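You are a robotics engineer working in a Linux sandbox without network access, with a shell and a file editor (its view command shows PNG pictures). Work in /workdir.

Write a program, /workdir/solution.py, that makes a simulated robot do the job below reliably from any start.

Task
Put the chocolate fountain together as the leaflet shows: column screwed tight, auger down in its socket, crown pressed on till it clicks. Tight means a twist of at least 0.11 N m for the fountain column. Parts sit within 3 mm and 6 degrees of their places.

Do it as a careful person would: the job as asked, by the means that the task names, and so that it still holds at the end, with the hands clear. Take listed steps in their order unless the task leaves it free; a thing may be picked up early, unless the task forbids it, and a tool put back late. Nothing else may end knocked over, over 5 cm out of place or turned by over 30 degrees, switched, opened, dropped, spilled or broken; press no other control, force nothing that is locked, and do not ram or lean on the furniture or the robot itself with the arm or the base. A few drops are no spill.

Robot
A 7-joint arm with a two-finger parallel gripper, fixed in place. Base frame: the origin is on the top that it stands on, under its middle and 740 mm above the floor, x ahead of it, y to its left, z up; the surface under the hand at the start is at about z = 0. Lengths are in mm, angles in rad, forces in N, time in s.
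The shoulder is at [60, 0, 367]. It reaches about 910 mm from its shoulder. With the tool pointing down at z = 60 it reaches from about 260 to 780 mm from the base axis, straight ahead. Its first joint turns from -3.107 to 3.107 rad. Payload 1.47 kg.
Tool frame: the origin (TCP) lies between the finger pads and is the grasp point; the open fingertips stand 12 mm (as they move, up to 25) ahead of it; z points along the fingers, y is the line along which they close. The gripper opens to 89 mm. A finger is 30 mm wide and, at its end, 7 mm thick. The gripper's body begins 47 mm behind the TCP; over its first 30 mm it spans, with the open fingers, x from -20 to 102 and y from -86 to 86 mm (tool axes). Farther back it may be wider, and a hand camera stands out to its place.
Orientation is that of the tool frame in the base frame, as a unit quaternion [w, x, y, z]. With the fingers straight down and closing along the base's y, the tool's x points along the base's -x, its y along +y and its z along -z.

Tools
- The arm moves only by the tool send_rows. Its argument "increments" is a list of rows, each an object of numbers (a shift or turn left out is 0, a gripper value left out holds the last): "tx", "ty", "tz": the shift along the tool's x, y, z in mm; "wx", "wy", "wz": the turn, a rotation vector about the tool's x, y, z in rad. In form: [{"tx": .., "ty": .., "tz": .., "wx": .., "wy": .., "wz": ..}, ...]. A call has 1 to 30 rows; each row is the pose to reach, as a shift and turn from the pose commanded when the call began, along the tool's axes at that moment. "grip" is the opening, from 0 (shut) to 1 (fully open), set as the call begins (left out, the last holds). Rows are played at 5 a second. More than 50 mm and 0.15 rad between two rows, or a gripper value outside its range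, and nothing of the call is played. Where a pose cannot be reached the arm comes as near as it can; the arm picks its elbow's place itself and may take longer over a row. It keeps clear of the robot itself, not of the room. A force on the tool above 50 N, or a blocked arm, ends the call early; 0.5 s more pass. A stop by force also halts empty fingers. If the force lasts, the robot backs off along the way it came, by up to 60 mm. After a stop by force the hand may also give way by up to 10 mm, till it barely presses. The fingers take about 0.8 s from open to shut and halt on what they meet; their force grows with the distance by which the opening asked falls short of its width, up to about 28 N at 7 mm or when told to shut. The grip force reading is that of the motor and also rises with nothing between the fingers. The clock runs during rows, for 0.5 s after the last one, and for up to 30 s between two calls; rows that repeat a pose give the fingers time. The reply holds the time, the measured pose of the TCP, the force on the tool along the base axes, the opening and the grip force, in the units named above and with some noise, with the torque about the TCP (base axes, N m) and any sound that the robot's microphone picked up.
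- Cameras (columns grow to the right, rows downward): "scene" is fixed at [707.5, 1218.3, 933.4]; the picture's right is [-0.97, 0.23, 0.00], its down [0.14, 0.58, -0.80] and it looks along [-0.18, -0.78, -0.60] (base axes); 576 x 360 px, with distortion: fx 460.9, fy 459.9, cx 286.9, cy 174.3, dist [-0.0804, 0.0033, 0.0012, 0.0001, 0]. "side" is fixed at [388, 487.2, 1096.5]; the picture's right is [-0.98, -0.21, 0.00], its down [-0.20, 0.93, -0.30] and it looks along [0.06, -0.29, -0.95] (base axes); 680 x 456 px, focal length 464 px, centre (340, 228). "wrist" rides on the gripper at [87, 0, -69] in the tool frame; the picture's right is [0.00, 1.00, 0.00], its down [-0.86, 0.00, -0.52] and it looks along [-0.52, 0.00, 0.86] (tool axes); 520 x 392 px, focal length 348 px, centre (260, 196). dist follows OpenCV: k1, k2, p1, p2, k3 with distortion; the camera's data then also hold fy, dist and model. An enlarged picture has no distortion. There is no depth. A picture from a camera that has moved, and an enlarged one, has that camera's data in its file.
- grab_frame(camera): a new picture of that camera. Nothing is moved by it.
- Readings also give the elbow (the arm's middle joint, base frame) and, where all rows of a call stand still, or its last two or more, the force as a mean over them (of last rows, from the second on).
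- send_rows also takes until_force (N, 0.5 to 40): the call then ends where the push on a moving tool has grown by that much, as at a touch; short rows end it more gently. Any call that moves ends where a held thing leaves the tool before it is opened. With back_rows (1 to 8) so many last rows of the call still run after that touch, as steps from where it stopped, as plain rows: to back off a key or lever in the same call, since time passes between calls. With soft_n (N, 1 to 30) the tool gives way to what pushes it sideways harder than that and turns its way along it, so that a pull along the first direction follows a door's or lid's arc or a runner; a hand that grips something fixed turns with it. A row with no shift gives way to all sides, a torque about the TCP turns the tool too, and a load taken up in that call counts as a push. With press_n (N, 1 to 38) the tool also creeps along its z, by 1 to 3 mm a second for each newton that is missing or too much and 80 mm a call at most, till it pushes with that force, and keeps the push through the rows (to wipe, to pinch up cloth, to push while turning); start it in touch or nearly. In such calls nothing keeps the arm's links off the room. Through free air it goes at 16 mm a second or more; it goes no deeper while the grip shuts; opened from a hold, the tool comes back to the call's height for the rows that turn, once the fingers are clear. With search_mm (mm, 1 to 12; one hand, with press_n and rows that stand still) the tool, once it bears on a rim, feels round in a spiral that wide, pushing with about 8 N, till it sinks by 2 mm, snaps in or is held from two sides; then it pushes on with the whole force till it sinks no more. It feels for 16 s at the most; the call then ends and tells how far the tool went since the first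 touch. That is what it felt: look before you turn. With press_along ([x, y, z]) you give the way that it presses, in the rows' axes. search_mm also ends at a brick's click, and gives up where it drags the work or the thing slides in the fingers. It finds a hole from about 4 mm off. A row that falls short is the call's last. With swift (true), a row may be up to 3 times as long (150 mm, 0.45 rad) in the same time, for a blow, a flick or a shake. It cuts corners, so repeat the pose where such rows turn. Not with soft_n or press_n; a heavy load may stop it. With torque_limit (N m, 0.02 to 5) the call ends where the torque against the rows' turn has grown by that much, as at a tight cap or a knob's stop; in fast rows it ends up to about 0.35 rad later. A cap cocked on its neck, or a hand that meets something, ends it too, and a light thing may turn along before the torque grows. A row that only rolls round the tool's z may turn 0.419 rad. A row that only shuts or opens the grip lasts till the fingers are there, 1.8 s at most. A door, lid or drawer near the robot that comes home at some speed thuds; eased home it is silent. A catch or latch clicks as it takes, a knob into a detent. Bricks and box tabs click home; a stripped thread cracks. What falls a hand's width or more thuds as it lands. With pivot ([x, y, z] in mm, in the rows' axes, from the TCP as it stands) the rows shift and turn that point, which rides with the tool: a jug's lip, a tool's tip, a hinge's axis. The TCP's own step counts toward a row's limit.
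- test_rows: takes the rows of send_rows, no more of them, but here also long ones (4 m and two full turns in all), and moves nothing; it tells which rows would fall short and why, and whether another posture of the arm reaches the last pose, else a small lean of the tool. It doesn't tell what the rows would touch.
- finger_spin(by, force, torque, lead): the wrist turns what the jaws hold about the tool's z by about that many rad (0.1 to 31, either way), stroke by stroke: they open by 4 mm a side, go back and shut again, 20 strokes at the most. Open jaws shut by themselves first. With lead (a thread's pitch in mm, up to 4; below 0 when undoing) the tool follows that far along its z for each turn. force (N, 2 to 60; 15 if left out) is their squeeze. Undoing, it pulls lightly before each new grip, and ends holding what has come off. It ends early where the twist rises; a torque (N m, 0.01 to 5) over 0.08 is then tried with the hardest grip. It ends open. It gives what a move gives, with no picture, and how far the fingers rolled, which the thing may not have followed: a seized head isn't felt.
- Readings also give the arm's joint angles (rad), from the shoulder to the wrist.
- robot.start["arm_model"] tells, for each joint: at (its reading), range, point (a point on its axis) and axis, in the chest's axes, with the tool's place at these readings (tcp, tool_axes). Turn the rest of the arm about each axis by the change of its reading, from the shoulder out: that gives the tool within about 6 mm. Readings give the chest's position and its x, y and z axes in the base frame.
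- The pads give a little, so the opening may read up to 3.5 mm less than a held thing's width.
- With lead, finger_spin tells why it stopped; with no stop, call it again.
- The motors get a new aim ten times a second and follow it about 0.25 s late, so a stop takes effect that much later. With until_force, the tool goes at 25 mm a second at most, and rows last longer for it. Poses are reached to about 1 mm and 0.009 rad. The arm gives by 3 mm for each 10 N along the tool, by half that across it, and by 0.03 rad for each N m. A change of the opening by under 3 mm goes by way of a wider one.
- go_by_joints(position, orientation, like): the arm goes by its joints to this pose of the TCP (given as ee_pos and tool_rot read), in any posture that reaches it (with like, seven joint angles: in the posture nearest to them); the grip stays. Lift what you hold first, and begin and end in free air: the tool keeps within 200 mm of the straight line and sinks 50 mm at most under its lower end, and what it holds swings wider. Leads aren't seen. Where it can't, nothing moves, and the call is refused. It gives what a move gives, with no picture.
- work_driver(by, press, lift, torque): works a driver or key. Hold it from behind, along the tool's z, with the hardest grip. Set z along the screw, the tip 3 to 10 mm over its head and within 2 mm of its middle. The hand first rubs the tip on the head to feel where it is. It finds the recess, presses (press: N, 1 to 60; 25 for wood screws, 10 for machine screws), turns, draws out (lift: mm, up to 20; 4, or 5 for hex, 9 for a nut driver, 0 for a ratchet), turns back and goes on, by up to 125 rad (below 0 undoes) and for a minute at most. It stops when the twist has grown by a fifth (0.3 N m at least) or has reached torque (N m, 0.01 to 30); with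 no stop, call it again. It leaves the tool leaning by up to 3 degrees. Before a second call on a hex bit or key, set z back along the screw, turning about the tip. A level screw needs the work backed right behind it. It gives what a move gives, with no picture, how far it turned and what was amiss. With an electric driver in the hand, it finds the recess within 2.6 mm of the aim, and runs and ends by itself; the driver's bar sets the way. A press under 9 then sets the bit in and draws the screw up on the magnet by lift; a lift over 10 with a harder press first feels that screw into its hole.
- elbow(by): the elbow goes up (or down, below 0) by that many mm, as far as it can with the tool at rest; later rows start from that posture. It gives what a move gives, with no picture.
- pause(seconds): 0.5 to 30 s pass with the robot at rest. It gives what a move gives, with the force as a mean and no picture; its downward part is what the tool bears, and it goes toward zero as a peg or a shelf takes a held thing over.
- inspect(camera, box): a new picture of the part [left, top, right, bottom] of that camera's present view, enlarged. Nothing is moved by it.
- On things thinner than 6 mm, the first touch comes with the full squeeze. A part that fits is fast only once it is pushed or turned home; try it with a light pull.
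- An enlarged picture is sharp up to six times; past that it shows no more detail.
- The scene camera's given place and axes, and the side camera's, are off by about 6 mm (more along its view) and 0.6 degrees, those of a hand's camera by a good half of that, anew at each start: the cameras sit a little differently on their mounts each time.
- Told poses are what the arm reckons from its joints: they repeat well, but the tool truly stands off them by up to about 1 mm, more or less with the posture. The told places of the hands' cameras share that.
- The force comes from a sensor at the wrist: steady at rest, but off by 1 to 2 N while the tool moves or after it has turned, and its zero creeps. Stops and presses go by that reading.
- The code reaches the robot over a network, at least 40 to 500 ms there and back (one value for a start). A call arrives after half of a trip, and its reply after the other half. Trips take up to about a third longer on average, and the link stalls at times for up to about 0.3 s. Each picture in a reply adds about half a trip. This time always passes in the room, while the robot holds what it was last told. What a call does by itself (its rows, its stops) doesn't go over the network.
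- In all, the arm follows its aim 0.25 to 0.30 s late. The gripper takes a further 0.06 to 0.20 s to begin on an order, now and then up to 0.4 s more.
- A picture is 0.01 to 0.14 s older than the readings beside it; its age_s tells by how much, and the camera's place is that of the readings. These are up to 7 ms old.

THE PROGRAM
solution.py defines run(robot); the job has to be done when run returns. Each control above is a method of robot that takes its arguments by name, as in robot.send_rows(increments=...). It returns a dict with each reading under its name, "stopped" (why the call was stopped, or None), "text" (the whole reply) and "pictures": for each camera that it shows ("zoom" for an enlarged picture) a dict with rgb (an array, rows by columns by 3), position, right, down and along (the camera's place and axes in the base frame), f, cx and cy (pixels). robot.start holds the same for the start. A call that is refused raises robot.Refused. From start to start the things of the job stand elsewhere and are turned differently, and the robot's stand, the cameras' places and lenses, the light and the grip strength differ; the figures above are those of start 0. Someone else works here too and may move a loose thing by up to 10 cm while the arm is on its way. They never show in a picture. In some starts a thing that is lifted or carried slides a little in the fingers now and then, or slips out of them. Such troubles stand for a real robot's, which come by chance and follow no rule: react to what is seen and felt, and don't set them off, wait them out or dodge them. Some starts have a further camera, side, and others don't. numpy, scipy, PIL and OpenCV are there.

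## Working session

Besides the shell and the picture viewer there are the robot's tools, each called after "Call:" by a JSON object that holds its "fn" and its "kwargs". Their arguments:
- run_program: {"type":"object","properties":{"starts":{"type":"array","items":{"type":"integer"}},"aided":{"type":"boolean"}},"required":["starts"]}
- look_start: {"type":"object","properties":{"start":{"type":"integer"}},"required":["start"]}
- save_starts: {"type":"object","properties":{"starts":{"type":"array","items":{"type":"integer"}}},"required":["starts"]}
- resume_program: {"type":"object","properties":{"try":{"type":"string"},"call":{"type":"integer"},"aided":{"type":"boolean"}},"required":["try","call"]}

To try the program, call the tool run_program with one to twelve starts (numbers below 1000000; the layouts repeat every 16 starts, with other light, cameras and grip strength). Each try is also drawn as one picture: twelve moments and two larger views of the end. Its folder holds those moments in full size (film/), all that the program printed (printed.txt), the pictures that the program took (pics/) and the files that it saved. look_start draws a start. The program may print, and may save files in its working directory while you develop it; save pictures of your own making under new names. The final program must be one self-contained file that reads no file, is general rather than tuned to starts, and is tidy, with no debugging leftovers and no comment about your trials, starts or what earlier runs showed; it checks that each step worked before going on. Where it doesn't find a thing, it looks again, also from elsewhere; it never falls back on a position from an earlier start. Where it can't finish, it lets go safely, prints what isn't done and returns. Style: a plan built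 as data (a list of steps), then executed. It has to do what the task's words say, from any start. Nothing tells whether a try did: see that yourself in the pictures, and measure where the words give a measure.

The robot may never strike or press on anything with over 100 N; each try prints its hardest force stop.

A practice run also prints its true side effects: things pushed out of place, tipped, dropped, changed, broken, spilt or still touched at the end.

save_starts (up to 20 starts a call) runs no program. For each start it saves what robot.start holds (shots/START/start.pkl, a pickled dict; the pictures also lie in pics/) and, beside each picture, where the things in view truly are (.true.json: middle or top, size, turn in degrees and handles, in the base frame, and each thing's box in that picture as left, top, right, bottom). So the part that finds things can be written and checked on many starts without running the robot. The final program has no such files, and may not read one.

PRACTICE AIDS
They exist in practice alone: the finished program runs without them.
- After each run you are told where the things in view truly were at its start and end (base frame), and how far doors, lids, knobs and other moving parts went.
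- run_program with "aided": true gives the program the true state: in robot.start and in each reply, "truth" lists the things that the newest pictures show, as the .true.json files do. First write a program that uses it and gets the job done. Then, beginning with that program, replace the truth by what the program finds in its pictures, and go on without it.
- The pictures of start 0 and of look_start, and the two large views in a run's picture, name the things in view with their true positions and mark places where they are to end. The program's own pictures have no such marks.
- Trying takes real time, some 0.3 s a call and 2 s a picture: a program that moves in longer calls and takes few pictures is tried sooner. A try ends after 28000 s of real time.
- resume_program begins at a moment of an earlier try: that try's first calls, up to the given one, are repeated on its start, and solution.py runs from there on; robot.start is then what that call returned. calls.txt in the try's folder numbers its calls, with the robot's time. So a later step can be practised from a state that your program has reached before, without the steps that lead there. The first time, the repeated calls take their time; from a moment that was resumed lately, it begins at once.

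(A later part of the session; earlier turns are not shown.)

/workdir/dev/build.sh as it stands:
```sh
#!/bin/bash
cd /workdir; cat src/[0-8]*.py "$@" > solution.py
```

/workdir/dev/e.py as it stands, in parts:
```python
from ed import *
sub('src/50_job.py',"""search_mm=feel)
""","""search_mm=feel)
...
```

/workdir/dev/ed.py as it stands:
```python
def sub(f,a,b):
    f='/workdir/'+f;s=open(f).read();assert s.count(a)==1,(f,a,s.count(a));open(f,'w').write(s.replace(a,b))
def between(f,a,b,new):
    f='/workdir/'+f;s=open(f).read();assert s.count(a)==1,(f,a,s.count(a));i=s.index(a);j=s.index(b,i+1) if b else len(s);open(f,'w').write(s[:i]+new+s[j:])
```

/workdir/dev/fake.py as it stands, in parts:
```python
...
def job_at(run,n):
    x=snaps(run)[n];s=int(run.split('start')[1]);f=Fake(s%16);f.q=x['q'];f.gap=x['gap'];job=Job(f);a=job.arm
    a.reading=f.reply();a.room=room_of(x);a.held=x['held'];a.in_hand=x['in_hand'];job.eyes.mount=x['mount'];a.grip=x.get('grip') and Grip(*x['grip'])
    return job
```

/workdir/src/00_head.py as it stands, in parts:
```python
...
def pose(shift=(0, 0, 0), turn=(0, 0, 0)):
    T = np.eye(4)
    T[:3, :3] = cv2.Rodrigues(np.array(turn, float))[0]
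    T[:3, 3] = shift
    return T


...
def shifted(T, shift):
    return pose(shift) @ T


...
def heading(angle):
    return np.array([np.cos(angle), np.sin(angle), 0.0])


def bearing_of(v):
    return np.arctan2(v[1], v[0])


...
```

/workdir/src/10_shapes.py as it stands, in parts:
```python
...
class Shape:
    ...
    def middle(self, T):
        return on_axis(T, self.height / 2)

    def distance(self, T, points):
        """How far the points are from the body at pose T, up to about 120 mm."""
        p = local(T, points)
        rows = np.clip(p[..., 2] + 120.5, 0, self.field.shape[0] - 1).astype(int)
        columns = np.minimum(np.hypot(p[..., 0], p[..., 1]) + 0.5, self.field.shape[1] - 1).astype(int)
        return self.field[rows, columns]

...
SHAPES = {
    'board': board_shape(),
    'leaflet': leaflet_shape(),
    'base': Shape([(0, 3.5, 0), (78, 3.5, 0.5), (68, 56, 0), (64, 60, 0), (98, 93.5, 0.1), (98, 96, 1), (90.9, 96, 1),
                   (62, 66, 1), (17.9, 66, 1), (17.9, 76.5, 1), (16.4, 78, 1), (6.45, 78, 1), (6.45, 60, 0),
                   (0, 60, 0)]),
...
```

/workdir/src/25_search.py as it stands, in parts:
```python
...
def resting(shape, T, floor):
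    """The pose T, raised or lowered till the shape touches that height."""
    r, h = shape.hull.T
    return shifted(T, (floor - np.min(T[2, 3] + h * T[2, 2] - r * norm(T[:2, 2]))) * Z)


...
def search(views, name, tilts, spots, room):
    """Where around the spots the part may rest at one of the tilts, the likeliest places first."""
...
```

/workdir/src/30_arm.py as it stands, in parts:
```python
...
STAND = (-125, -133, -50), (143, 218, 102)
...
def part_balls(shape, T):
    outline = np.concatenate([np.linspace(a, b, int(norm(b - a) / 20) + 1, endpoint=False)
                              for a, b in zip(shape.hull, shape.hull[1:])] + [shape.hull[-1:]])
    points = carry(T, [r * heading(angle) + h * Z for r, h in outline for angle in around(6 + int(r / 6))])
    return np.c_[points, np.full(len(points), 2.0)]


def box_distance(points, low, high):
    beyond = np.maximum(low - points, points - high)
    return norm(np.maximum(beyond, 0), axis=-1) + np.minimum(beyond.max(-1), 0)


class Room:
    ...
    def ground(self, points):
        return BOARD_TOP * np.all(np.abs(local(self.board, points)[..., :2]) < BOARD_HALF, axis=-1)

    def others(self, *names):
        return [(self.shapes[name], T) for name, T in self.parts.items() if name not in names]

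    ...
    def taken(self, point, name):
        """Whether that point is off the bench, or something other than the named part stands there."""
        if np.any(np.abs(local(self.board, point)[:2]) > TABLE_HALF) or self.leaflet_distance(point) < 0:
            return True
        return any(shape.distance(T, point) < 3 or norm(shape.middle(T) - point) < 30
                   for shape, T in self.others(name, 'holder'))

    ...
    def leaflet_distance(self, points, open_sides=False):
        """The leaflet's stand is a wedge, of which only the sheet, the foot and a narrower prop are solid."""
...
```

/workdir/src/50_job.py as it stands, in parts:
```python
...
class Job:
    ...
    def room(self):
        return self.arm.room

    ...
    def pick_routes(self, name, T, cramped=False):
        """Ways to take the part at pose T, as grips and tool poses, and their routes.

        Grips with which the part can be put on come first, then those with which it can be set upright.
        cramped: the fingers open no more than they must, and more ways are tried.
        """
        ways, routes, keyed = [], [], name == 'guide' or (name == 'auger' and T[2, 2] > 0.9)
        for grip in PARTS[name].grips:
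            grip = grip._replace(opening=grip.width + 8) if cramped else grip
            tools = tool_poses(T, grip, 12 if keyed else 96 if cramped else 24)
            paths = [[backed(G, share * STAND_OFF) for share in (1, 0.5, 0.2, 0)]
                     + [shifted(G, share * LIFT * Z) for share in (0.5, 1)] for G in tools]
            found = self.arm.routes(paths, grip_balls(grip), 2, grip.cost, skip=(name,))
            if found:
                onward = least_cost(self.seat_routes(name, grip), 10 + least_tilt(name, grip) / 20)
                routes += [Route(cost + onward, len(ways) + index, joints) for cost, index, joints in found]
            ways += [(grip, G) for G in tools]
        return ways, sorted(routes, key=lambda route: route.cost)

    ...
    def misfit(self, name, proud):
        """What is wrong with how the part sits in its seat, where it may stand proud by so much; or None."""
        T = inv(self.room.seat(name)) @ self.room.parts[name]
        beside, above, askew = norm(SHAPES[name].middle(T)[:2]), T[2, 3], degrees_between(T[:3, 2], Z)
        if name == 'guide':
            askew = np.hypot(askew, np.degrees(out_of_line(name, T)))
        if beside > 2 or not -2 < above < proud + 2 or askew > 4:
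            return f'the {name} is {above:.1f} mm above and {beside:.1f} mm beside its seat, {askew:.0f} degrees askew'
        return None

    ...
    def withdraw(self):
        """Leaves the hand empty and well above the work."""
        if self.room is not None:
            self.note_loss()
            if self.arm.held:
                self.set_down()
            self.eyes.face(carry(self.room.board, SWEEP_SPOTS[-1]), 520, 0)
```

```bash
cd /workdir/dev && cat > e1.py <<'EOF'
from ed import *
sub('src/50_job.py', "12 if keyed else 96 if cramped else 24", "96 if cramped else 12 if keyed else 24")
EOF
python3 e1.py; nproc; cat > t28.py <<'EOF'
from fake import *
import re
from multiprocessing import Pool
runs={}
for f in sorted(glob.glob('/workdir/runs/03[127]_*/log.txt')):
    r=f.split('/')[-2];runs[int(r.split('start')[1])%16]=r
def work(a):
    L,name=a;run=runs[L];txt=open(f'../runs/{run}/log.txt').read()
    n=int(re.search(r'spot#(\d+) '+name,txt)[1])+1;job=job_at(run,n);room=job.room
    if name not in room.parts: return []
    T0=room.parts[name];sh=SHAPES[name];rng=np.random.default_rng(L);out=[];cnt=0
    for i in range(10):
        d=rng.uniform(50,100)*heading(i*0.628+rng.uniform(0,.6));T=shifted(T0,d)
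        if T[2,2]>0.5: T=pose(T[:3,3],bearing_of(T[:3,0])*Z)
        T=resting(sh,T,room.ground(sh.middle(T)))
        if min(min(s.distance(P,part_balls(sh,T)[:,:3]).min() for s,P in room.others(name)),room.leaflet_distance(part_balls(sh,T)[:,:3]).min(),box_distance(part_balls(sh,T)[:,:3],*STAND).min())<8 or room.taken(sh.middle(T),name): continue
        room.parts[name]=T;cnt+=1
        r=job.pick_routes(name,T)[1] or job.pick_routes(name,T,True)[1]
        out.append(None if r else (L,name,sh.middle(T).round(),round(norm(sh.middle(T)-[60,0,367]))))
    return out
with Pool(os.cpu_count()) as p: R=sum(p.map(work,[(L,n) for L in runs for n in ('column','large tier','medium tier','small tier','crown','guide')]),[])
print(len(R));[print(r) for r in R if r]
EOF
time python3 t28.py
```

```text
2
795
(1, 'crown', array([ 734., -387.,   15.]), 853)
(2, 'medium tier', array([ 904., -258.,   16.]), 950)
(2, 'medium tier', array([ 912., -211.,   16.]), 946)
(2, 'medium tier', array([ 846., -340.,   16.]), 926)
(2, 'medium tier', array([ 907., -343.,   16.]), 979)
(2, 'medium tier', array([ 902., -303.,   16.]), 962)
(2, 'crown', array([221.,  81.,  15.]), 396)
(2, 'guide', array([ 898., -197.,   16.]), 930)
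(2, 'guide', array([ 894., -158.,   16.]), 918)
(8, 'large tier', array([ 910., -132.,   18.]), 928)
(8, 'large tier', array([ 894., -219.,   18.]), 930)
(8, 'large tier', array([ 933., -189.,   18.]), 959)
(10, 'large tier', array([835., 419.,  18.]), 948)
(10, 'large tier', array([807., 467.,  18.]), 948)
(14, 'large tier', array([ 891., -213.,   18.]), 926)
(14, 'large tier', array([ 890., -276.,   18.]), 942)
(15, 'large tier', array([ 863., -320.,   18.]), 933)
(15, 'large tier', array([ 865., -365.,   18.]), 950)
real	2m56.705s
user	5m30.000s
sys	0m0.280s
```

```bash
cd /workdir/dev && cat > e1.py <<'EOF'
from ed import *
sub('src/50_job.py', "if beside > 2 or", "if beside > 2.6 or")
EOF
python3 e1.py; ./build.sh dev/x_log.py; awk 'length>120{print FILENAME": "FNR}' ../src/*.py; ls ../runs/037_start2023/film | tail -3; grep -l crack ../runs/03*/log.txt
```

```text
09_675s.png
10_836s.png
11_1027s.png
```

View /workdir/runs/037_start2023/film.png

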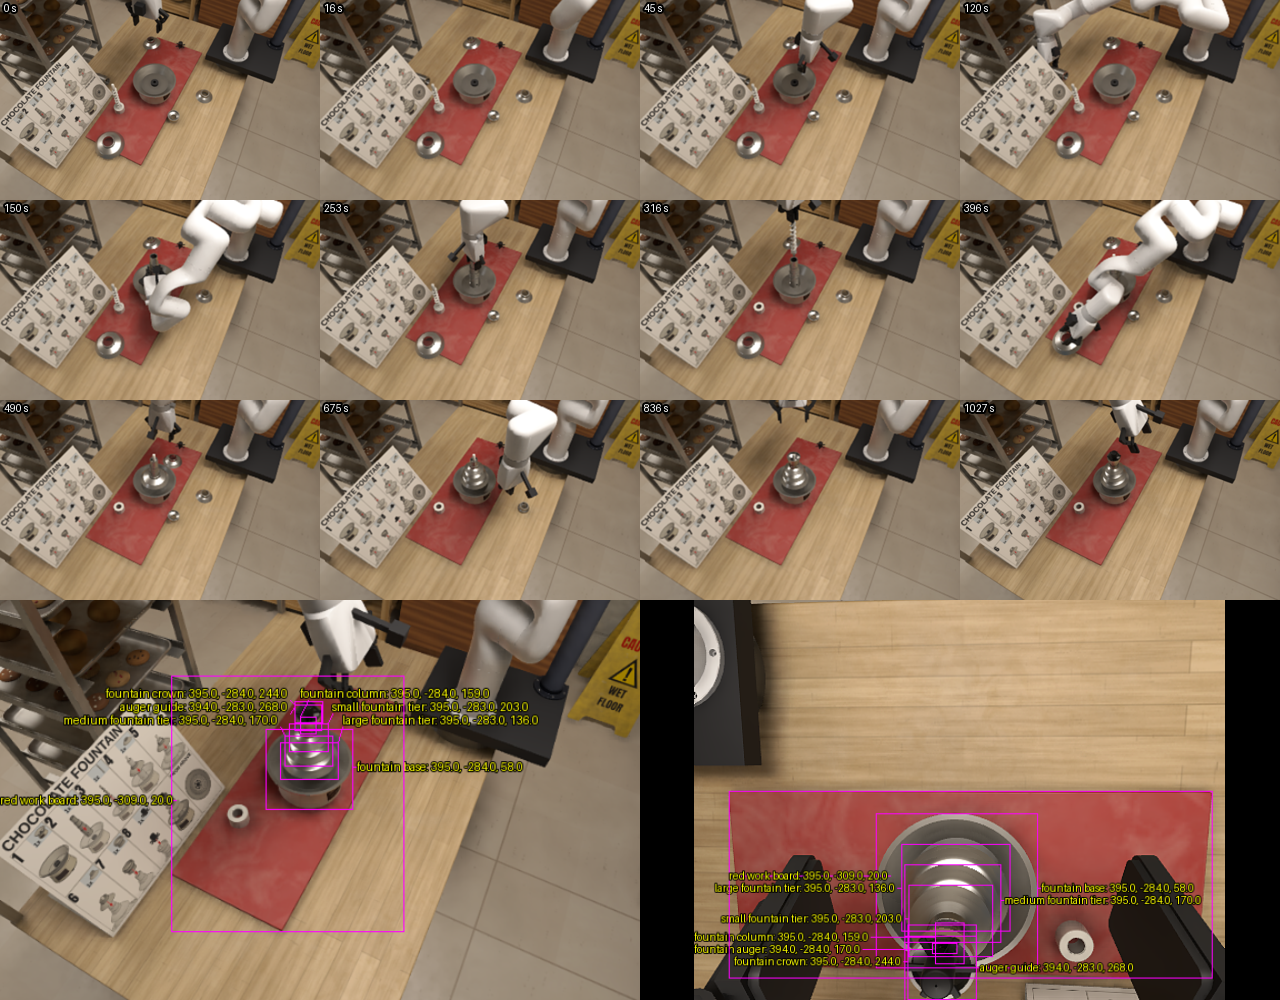

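```bash
cd /workdir && sed -i 's/SWEEP_SPOTS\[-1\]), 520, 0)/SWEEP_SPOTS[-1]), 570, 0)/' src/50_job.py && dev/build.sh dev/x_log.py
```

```text
(no output)
```

Call:
{"fn": "run_program", "kwargs": {"starts": [2018,40000,40004,40009,40010,40014,40015,50006,50007,50008,50012,50013]}}

```text
start 2018: the program ran to its end; ended at 876 s after 469 calls; force stops 0; side effects: none; picture: runs/038_start2018/film.png
truly, at the start (base frame, mm): fountain base middle [516.0, -120.0, 58.0], turned -45.0 degrees; fountain auger middle [470.0, 67.0, 110.0], turned -45.0 degrees; large fountain tier middle [317.0, 136.0, 28.0], turned -148.0 degrees; medium fountain tier middle [842.0, -269.0, 25.0], turned 139.0 degrees; small fountain tier middle [670.0, -225.0, 24.0], turned 15.0 degrees; auger guide middle [834.0, -122.0, 16.0], turned 85.0 degrees; fountain column middle [468.0, -443.0, 23.0], turned -46.0 degrees; fountain crown middle [226.0, -3.0, 23.0], turned 110.0 degrees; red work board middle [534.0, -102.0, 20.0], turned -45.0 degrees
truly, at the end (base frame, mm): fountain base middle [516.0, -120.0, 58.0], turned -46.0 degrees; fountain auger middle [515.0, -121.0, 170.0], turned -45.0 degrees; large fountain tier middle [515.0, -120.0, 136.0], turned 137.0 degrees; medium fountain tier middle [516.0, -120.0, 170.0], turned -142.0 degrees; small fountain tier middle [516.0, -120.0, 203.0], turned 29.0 degrees; auger guide middle [515.0, -121.0, 268.0], turned 132.0 degrees; fountain column middle [516.0, -120.0, 159.0], turned 180.0 degrees; fountain crown middle [516.0, -120.0, 244.0], turned 22.0 degrees
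The fountain is put together.

start 40000: the program ran to its end; ended at 778 s after 464 calls; force stops 0; side effects: none; picture: runs/038_start40000/film.png
truly, at the start (base frame, mm): fountain base middle [445.0, 120.0, 58.0], turned -135.0 degrees; fountain auger middle [633.0, 166.0, 110.0], turned -135.0 degrees; large fountain tier middle [653.0, 402.0, 28.0], turned -40.0 degrees; medium fountain tier middle [542.0, -22.0, 25.0], turned 135.0 degrees; small fountain tier middle [219.0, 75.0, 22.0], turned 138.0 degrees; auger guide middle [244.0, -108.0, 26.0], turned -91.0 degrees; fountain column middle [332.0, -136.0, 93.0], turned 27.0 degrees; fountain crown middle [458.0, 320.0, 20.0], turned -69.0 degrees; red work board middle [463.0, 103.0, 20.0], turned -135.0 degrees
truly, at the end (base frame, mm): fountain base middle [445.0, 120.0, 58.0], turned -135.0 degrees; fountain auger middle [445.0, 120.0, 170.0], turned -136.0 degrees; large fountain tier middle [446.0, 121.0, 136.0], turned 49.0 degrees; medium fountain tier middle [446.0, 121.0, 170.0], turned 74.0 degrees; small fountain tier middle [446.0, 121.0, 203.0], turned 122.0 degrees; auger guide middle [446.0, 120.0, 268.0], turned -16.0 degrees; fountain column middle [445.0, 120.0, 159.0], turned 40.0 degrees; fountain crown middle [445.0, 120.0, 244.0], turned -144.0 degrees
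The fountain is put together.

start 40004: the program ran to its end; ended at 889 s after 494 calls; force stops 0; side effects: none; picture: runs/038_start40004/film.png
truly, at the start (base frame, mm): fountain base middle [400.0, -230.0, 58.0], turned 180.0 degrees; fountain auger middle [565.0, -330.0, 110.0], turned 180.0 degrees; large fountain tier middle [704.0, -184.0, 28.0], turned -146.0 degrees; medium fountain tier middle [202.0, -339.0, 26.0], turned 95.0 degrees; small fountain tier middle [59.0, -349.0, 24.0], turned 112.0 degrees; auger guide middle [169.0, -239.0, 26.0], turned -96.0 degrees; fountain column middle [454.0, -374.0, 93.0], turned 159.0 degrees; fountain crown middle [239.0, -145.0, 25.0], turned -118.0 degrees
truly, at the end (base frame, mm): fountain base middle [400.0, -230.0, 58.0], turned 180.0 degrees; fountain auger middle [400.0, -230.0, 170.0], turned 180.0 degrees; large fountain tier middle [399.0, -230.0, 136.0], turned 95.0 degrees; medium fountain tier middle [400.0, -230.0, 170.0], turned 95.0 degrees; small fountain tier middle [400.0, -230.0, 203.0], turned 143.0 degrees; auger guide middle [399.0, -230.0, 268.0], turned -59.0 degrees; fountain column middle [400.0, -230.0, 159.0], turned 144.0 degrees; fountain crown middle [400.0, -230.0, 244.0], turned -53.0 degrees
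Trying to set the crown on the column: the fingers met something on their way to the crown.
The fountain is put together.

start 40009: the program ran to its end; ended at 816 s after 490 calls; force stops 0; side effects: none; picture: runs/038_start40009/film.png
truly, at the start (base frame, mm): fountain base middle [450.0, -180.0, 58.0], turned 180.0 degrees; fountain auger middle [615.0, -280.0, 110.0], turned 180.0 degrees; large fountain tier middle [732.0, -270.0, 28.0], turned 160.0 degrees; medium fountain tier middle [68.0, -262.0, 22.0], turned 25.0 degrees; small fountain tier middle [281.0, -66.0, 24.0], turned -126.0 degrees; auger guide middle [279.0, -237.0, 26.0], turned -60.0 degrees; fountain column middle [289.0, -326.0, 93.0], turned 98.0 degrees; fountain crown middle [599.0, -26.0, 15.0], turned 34.0 degrees; red work board middle [450.0, -205.0, 20.0], turned 180.0 degrees
truly, at the end (base frame, mm): fountain base middle [450.0, -180.0, 58.0], turned 180.0 degrees; fountain auger middle [451.0, -180.0, 170.0], turned 178.0 degrees; large fountain tier middle [451.0, -179.0, 136.0], turned 55.0 degrees; medium fountain tier middle [450.0, -180.0, 170.0], turned 70.0 degrees; small fountain tier middle [451.0, -180.0, 203.0], turned -171.0 degrees; auger guide middle [451.0, -181.0, 268.0], turned -62.0 degrees; fountain column middle [450.0, -180.0, 159.0], turned 143.0 degrees; fountain crown middle [450.0, -180.0, 244.0], turned -28.0 degrees
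The fountain is put together.

start 40010: the program ran to its end; ended at 843 s after 491 calls; force stops 0; side effects: none; picture: runs/038_start40010/film.png
truly, at the start (base frame, mm): fountain base middle [552.0, 156.0, 58.0], turned -135.0 degrees; fountain auger middle [739.0, 202.0, 110.0], turned -135.0 degrees; large fountain tier middle [738.0, 407.0, 28.0], turned 168.0 degrees; medium fountain tier middle [684.0, 8.0, 22.0], turned 89.0 degrees; small fountain tier middle [400.0, 67.0, 24.0], turned -135.0 degrees; auger guide middle [479.0, -97.0, 26.0], turned -148.0 degrees; fountain column middle [322.0, -146.0, 83.0], turned 117.0 degrees; fountain crown middle [416.0, 236.0, 15.0], turned 58.0 degrees; red work board middle [569.0, 138.0, 20.0], turned -135.0 degrees
truly, at the end (base frame, mm): fountain base middle [551.0, 156.0, 58.0], turned -135.0 degrees; fountain auger middle [552.0, 156.0, 170.0], turned 160.0 degrees; large fountain tier middle [552.0, 156.0, 136.0], turned 38.0 degrees; medium fountain tier middle [552.0, 156.0, 170.0], turned -106.0 degrees; small fountain tier middle [552.0, 156.0, 203.0], turned -90.0 degrees; auger guide middle [552.0, 155.0, 268.0], turned -134.0 degrees; fountain column middle [551.0, 156.0, 159.0], turned 131.0 degrees; fountain crown middle [551.0, 156.0, 244.0], turned 72.0 degrees
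Trying to put on the small tier: the fingers met something on their way to the small tier.
The fountain is put together.

start 40014: the program ran to its end; ended at 948 s after 500 calls; force stops 0; side effects: none; picture: runs/038_start40014/film.png
truly, at the start (base frame, mm): fountain base middle [500.0, -230.0, 58.0], turned 180.0 degrees; fountain auger middle [665.0, -330.0, 110.0], turned 180.0 degrees; large fountain tier middle [801.0, -233.0, 28.0], turned 79.0 degrees; medium fountain tier middle [194.0, -310.0, 26.0], turned 166.0 degrees; small fountain tier middle [330.0, -185.0, 24.0], turned 180.0 degrees; auger guide middle [215.0, -180.0, 26.0], turned 180.0 degrees; fountain column middle [342.0, -274.0, 93.0], turned 123.0 degrees; fountain crown middle [649.0, -98.0, 20.0], turned 173.0 degrees; red work board middle [500.0, -255.0, 20.0], turned 180.0 degrees
truly, at the end (base frame, mm): fountain base middle [500.0, -230.0, 58.0], turned 180.0 degrees; fountain auger middle [500.0, -230.0, 170.0], turned 179.0 degrees; large fountain tier middle [500.0, -230.0, 136.0], turned -11.0 degrees; medium fountain tier middle [500.0, -231.0, 170.0], turned -164.0 degrees; small fountain tier middle [500.0, -231.0, 203.0], turned -135.0 degrees; auger guide middle [500.0, -231.0, 268.0], turned -120.0 degrees; fountain column middle [500.0, -230.0, 159.0], turned 121.0 degrees; fountain crown middle [500.0, -230.0, 244.0], turned 143.0 degrees
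The fountain is put together.

start 40015: the program ran to its end; ended at 780 s after 482 calls; force stops 0; side effects: none; picture: runs/038_start40015/film.png
truly, at the start (base frame, mm): fountain base middle [500.0, -280.0, 58.0], turned -180.0 degrees; fountain auger middle [665.0, -380.0, 110.0], turned 180.0 degrees; large fountain tier middle [788.0, -361.0, 28.0], turned -101.0 degrees; medium fountain tier middle [197.0, -436.0, 26.0], turned 51.0 degrees; small fountain tier middle [307.0, -243.0, 24.0], turned -7.0 degrees; auger guide middle [441.0, -493.0, 16.0], turned 110.0 degrees; fountain column middle [330.0, -340.0, 93.0], turned -13.0 degrees; fountain crown middle [508.0, -131.0, 15.0], turned 45.0 degrees
truly, at the end (base frame, mm): fountain base middle [500.0, -280.0, 58.0], turned 180.0 degrees; fountain auger middle [501.0, -280.0, 170.0], turned 122.0 degrees; large fountain tier middle [500.0, -280.0, 136.0], turned 167.0 degrees; medium fountain tier middle [501.0, -280.0, 170.0], turned -174.0 degrees; small fountain tier middle [500.0, -280.0, 203.0], turned 37.0 degrees; auger guide middle [500.0, -281.0, 268.0], turned 121.0 degrees; fountain column middle [500.0, -280.0, 159.0], turned -13.0 degrees; fountain crown middle [500.0, -280.0, 244.0], turned -46.0 degrees
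The fountain is put together.

start 50006: the program ran to its end; ended at 988 s after 593 calls; force stops 0; side effects: none; picture: runs/038_start50006/film.png
truly, at the start (base frame, mm): fountain base middle [456.0, 163.0, 58.0], turned 135.0 degrees; fountain auger middle [692.0, 236.0, 110.0], turned -133.0 degrees; large fountain tier middle [666.0, 477.0, 26.0], turned -93.0 degrees; medium fountain tier middle [532.0, -86.0, 21.0], turned -82.0 degrees; small fountain tier middle [617.0, 50.0, 23.0], turned -20.0 degrees; auger guide middle [341.0, 28.0, 26.0], turned 150.0 degrees; fountain column middle [181.0, 207.0, 22.0], turned -132.0 degrees; fountain crown middle [511.0, 405.0, 15.0], turned 100.0 degrees; red work board middle [525.0, 167.0, 20.0], turned -133.0 degrees
truly, at the end (base frame, mm): fountain base middle [455.0, 163.0, 58.0], turned 134.0 degrees; fountain auger middle [456.0, 163.0, 170.0], turned -165.0 degrees; large fountain tier middle [456.0, 162.0, 136.0], turned 148.0 degrees; medium fountain tier middle [456.0, 163.0, 170.0], turned -127.0 degrees; small fountain tier middle [456.0, 163.0, 203.0], turned -176.0 degrees; auger guide middle [457.0, 164.0, 268.0], turned 137.0 degrees; fountain column middle [455.0, 163.0, 159.0], turned -29.0 degrees; fountain crown middle [455.0, 163.0, 244.0], turned -135.0 degrees
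Trying to set the column on the base: the column has to be put down and gripped anew.
Trying to put on the small tier: the small tier is no longer where it was seen.
Trying to set the crown on the column: the crown slipped out of the fingers.
Trying to set the crown on the column: the crown slipped out of the fingers.
The fountain is put together.

start 50007: the program ran to its end; ended at 812 s after 476 calls; force stops 0; side effects: none; picture: runs/038_start50007/film.png
truly, at the start (base frame, mm): fountain base middle [395.0, -284.0, 58.0], turned -180.0 degrees; fountain auger middle [560.0, -383.0, 110.0], turned -180.0 degrees; large fountain tier middle [726.0, -331.0, 28.0], turned -147.0 degrees; medium fountain tier middle [105.0, -458.0, 24.0], turned 19.0 degrees; small fountain tier middle [306.0, -59.0, 14.0], turned 66.0 degrees; auger guide middle [57.0, -298.0, 26.0], turned 13.0 degrees; fountain column middle [458.0, -597.0, 23.0], turned 175.0 degrees; fountain crown middle [484.0, -142.0, 15.0], turned 14.0 degrees; red work board middle [395.0, -309.0, 20.0], turned -180.0 degrees; chocolate fountain leaflet middle [704.0, -564.0, 133.0], turned 179.0 degrees
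truly, at the end (base frame, mm): fountain base middle [395.0, -284.0, 58.0], turned -180.0 degrees; fountain auger middle [395.0, -284.0, 170.0], turned 179.0 degrees; large fountain tier middle [394.0, -284.0, 136.0], turned 47.0 degrees; medium fountain tier middle [395.0, -284.0, 170.0], turned 139.0 degrees; small fountain tier middle [395.0, -284.0, 203.0], turned 34.0 degrees; auger guide middle [395.0, -284.0, 268.0], turned 60.0 degrees; fountain column middle [395.0, -284.0, 159.0], turned 147.0 degrees; fountain crown middle [395.0, -284.0, 244.0], turned -47.0 degrees
The fountain is put together.

start 50008: the program crashed; ended at 308 s after 162 calls; force stops 0; side effects: none; picture: runs/038_start50008/film.png
truly, at the start (base frame, mm): fountain base middle [497.0, -203.0, 58.0], turned -86.0 degrees; fountain auger middle [665.0, -330.0, 110.0], turned 180.0 degrees; large fountain tier middle [860.0, -167.0, 25.0], turned -23.0 degrees; medium fountain tier middle [161.0, -328.0, 26.0], turned 151.0 degrees; small fountain tier middle [302.0, -90.0, 20.0], turned -99.0 degrees; auger guide middle [327.0, -237.0, 26.0], turned 39.0 degrees; fountain column middle [478.0, -378.0, 93.0], turned -120.0 degrees; fountain crown middle [651.0, -228.0, 25.0], turned 126.0 degrees
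truly, at the end (base frame, mm): fountain base middle [496.0, -203.0, 58.0], turned -87.0 degrees; fountain auger middle [701.0, -143.0, 31.0], turned 170.0 degrees; large fountain tier middle [860.0, -167.0, 25.0], turned -23.0 degrees; medium fountain tier middle [161.0, -328.0, 26.0], turned 151.0 degrees; small fountain tier middle [302.0, -90.0, 20.0], turned -99.0 degrees; auger guide middle [327.0, -237.0, 26.0], turned 39.0 degrees; fountain column middle [496.0, -203.0, 159.0], turned -120.0 degrees; fountain crown middle [652.0, -228.0, 25.0], turned 126.0 degrees; cookie press leaflet middle [500.0, -534.0, 813.0], turned 180.0 degrees
Traceback (most recent call last):
  File "solution.py", line 1638, in put_on
    self.thread(name)
    ~~~~~~~~~~~^^^^^^
  File "solution.py", line 1618, in thread
    self.aim()
    ~~~~~~~~^^
  File "solution.py", line 1582, in aim
    self.check_hold()
    ~~~~~~~~~~~~~~~^^
  File "solution.py", line 1559, in check_hold
    self.note_loss()
    ~~~~~~~~~~~~~~^^
  File "solution.py", line 1552, in note_loss
    raise Trouble(f'the {name} slipped out of the fingers')
<run_path>.Trouble: the auger slipped out of the fingers

During handling of the above exception, another exception occurred:

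Traceback (most recent call last):
  File "solution.py", line 1841, in run
    if not carried_out(job, step):
           ~~~~~~~~~~~^^^^^^^^^^^
  File "solution.py", line 1900, in carried_out
    try: return _co(job,step)
                ~~~^^^^^^^^^^
  File "solution.py", line 1829, in carried_out
    step.action(job, *step.arguments)
    ~~~~~~~~~~~^^^^^^^^^^^^^^^^^^^^^^
  File "solution.py", line 1734, in place
    self.put_on(name)
    ~~~~~~~~~~~^^^^^^
  File "solution.py", line 1641, in put_on
    up = (self.hover(name) - self.above_seat()) * self.room.parts['base'][:3, 2]
                             ~~~~~~~~~~~~~~~^^
  File "solution.py", line 1566, in above_seat
    return local(self.room.seat(self.arm.held), self.arm.part[:3, 3])[2]
                 ~~~~~~~~~~~~~~^^^^^^^^^^^^^^^
  File "solution.py", line 774, in seat
    return self.parts['base'] @ pose(PARTS[name].seat * Z)
                                     ~~~~~^^^^^^
KeyError: None

start 50012: the program ran to its end; ended at 844 s after 550 calls; force stops 0; side effects: none; picture: runs/038_start50012/film.png
truly, at the start (base frame, mm): fountain base middle [361.0, -186.0, 55.0], turned -174.0 degrees; fountain auger middle [565.0, -380.0, 110.0], turned 180.0 degrees; large fountain tier middle [717.0, -287.0, 28.0], turned -159.0 degrees; medium fountain tier middle [75.0, -379.0, 26.0], turned -144.0 degrees; small fountain tier middle [192.0, -240.0, 24.0], turned 167.0 degrees; auger guide middle [174.0, -83.0, 16.0], turned 50.0 degrees; fountain column middle [508.0, -231.0, 93.0], turned -1.0 degrees; fountain crown middle [477.0, -422.0, 25.0], turned 147.0 degrees; red work board middle [400.0, -305.0, 20.0], turned -180.0 degrees
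truly, at the end (base frame, mm): fountain base middle [363.0, -181.0, 55.0], turned 177.0 degrees; fountain auger middle [363.0, -170.0, 166.0], turned 178.0 degrees; large fountain tier middle [363.0, -174.0, 132.0], turned 79.0 degrees; medium fountain tier middle [363.0, -170.0, 166.0], turned -85.0 degrees; small fountain tier middle [363.0, -167.0, 199.0], turned -151.0 degrees; auger guide middle [363.0, -161.0, 263.0], turned -2.0 degrees; fountain column middle [363.0, -171.0, 155.0], turned 22.0 degrees; fountain crown middle [363.0, -164.0, 240.0], turned 109.0 degrees
Trying to set the crown on the column: the crown slipped out of the fingers.
Trying to set the crown on the column: the crown has to be put down and gripped anew.
Trying to set the crown on the column: the crown slipped out of the fingers.
The fountain is put together.

start 50013: the program ran to its end; ended at 854 s after 473 calls; force stops 0; side effects: none; picture: runs/038_start50013/film.png
truly, at the start (base frame, mm): fountain base middle [443.0, -82.0, 54.0], turned 6.0 degrees; fountain auger middle [652.0, -287.0, 110.0], turned -180.0 degrees; large fountain tier middle [777.0, -79.0, 28.0], turned 116.0 degrees; medium fountain tier middle [223.0, -344.0, 26.0], turned -74.0 degrees; small fountain tier middle [271.0, -143.0, 24.0], turned 80.0 degrees; auger guide middle [272.0, 30.0, 16.0], turned 137.0 degrees; fountain column middle [337.0, -255.0, 93.0], turned 82.0 degrees; fountain crown middle [431.0, -322.0, 25.0], turned 4.0 degrees; red work board middle [487.0, -213.0, 20.0], turned -180.0 degrees
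truly, at the end (base frame, mm): fountain base middle [442.0, -81.0, 54.0], turned 6.0 degrees; fountain auger middle [442.0, -68.0, 165.0], turned -116.0 degrees; large fountain tier middle [442.0, -73.0, 131.0], turned 1.0 degrees; medium fountain tier middle [441.0, -69.0, 165.0], turned -99.0 degrees; small fountain tier middle [442.0, -65.0, 198.0], turned 85.0 degrees; auger guide middle [440.0, -57.0, 262.0], turned 65.0 degrees; fountain column middle [442.0, -70.0, 154.0], turned 141.0 degrees; fountain crown middle [442.0, -60.0, 239.0], turned 54.0 degrees
The fountain is put together.
```

```bash
cd /workdir && F='s/send_rows stopped in row//; s/None \[\] //; s/ M \[.*\] / /'; sed -n '/picked auger/,/Traceback/p' runs/038_start50008/log.txt | sed "$F" | cut -c1-140; for s in 40004 40010; do grep -B4 -A5 "fingers met" runs/038_start$s/log.txt | sed "$F" | cut -c1-130; done
```

```text
 293.7  picked auger None lean -0 gap 12.1
 294.8  hand#37 True 0.52 d [-0.   0.3  0. ] [-0. -0.  0.] y-0.2 gap 12.1
 302.9   call 157 go_by_joints None thud [] [495.6, -204.2, 464.9] F [-0.3, 0.0, 0.2] gap 0.0 
 304.1   call 158 pause None thud [] [495.8, -203.8, 464.5] F [-0.1, 0.1, 0.1] gap 0.0 
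 304.1  fount#38 True 0.79 d [-0.1 -0.2 -0. ]
 305.4  hand#39 False 0.14 d [0. 0. 0.] [ 0. -0. -0.] y-0.2 gap 0.0
 308.3 Traceback (most recent call last):
 657.1 == set the crown on the column call 350
 663.5  spot#81 crown 0.85 [ 238.8 -145.2   24.9] ax[ 0.2 -0. ] t0.2 yaw0 d [-0.3  0.4  0.4]
 671.8  spot#82 crown 0.88 [ 238.9 -144.7   25.2] ax[-0. -0.] t0.0 yaw0 d [0.1 0.5 0.3]
 680.5   call 363  13: TOUCH [240.9, -152.1, 61.7] F [0.7, 0.2, 1.4] gap 72.0 
 682.5 !! pick the fingers met something on their way to the crown
 690.9  spot#83 crown 0.17 [ 247.4 -118.2   34.3] ax[ -0.4 -54.6] t72.5 yaw-0 d [ 8.5 26.5  9.1]
 700.5  search crown (0, 14) 1 [(0.63, array([ 184., -159.,   24.])), (0.32, array([309.,  11.,  19.]))] 1s
 706.8  spot#85 crown 0.83 [ 184.2 -159.5   24.8] ax[ 0.2 -0. ] t0.2 yaw-0 d [-0.  -0.3  1. ]
 713.3  spot#86 crown 0.88 [ 184.5 -159.4   25.1] ax[-0. -0.] t0.0 yaw-0 d [0.3 0.  0.4]
 720.4  spot#87 crown 0.85 [ 184.5 -159.5   25.3] ax[ 0. -0.] t0.0 yaw-0 d [ 0.  -0.1  0.2]
 556.0 == put on the small tier call 305
 560.4  spot#71 small tier 0.78 [400.3  67.2  23.6] ax[-0.1 -0. ] t0.1 yaw-0 d [-0.   0.  -0.5]
 565.3  spot#72 small tier 0.75 [399.4  67.2  23.7] ax[-0.  -0.1] t0.1 yaw-0 d [-0.8  0.   0.1]
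 571.1   call 313  14: TOUCH [400.6, 67.1, 58.7] F [0.6, -0.7, 1.2] gap 59.2 
 573.3 !! pick the fingers met something on their way to the small tier
 578.3  spot#73 small tier 0.06 [399.8  52.9  37.8] ax[-21.2  -2.5] t21.9 yaw-0 d [  0.4 -14.3  14.1]
 583.1  search small tier (0, 11) 1 [(0.65, array([362.,  23.,  22.])), (0.65, array([362.,  23.,  22.]))] 1s
 588.3  spot#75 small tier 0.67 [362.7  23.4  23.9] ax[-0.3 -0.5] t0.6 yaw-0 d [ 0.7 -0.   2.3]
 592.9  spot#76 small tier 0.75 [361.9  22.6  23.7] ax[-0.1 -0.1] t0.1 yaw-0 d [-0.8 -0.8 -0.2]
 600.8  spot#77 small tier 0.72 [362.2  22.4  23.8] ax[-0.1  0.1] t0.2 yaw0 d [ 0.3 -0.2  0. ]
```

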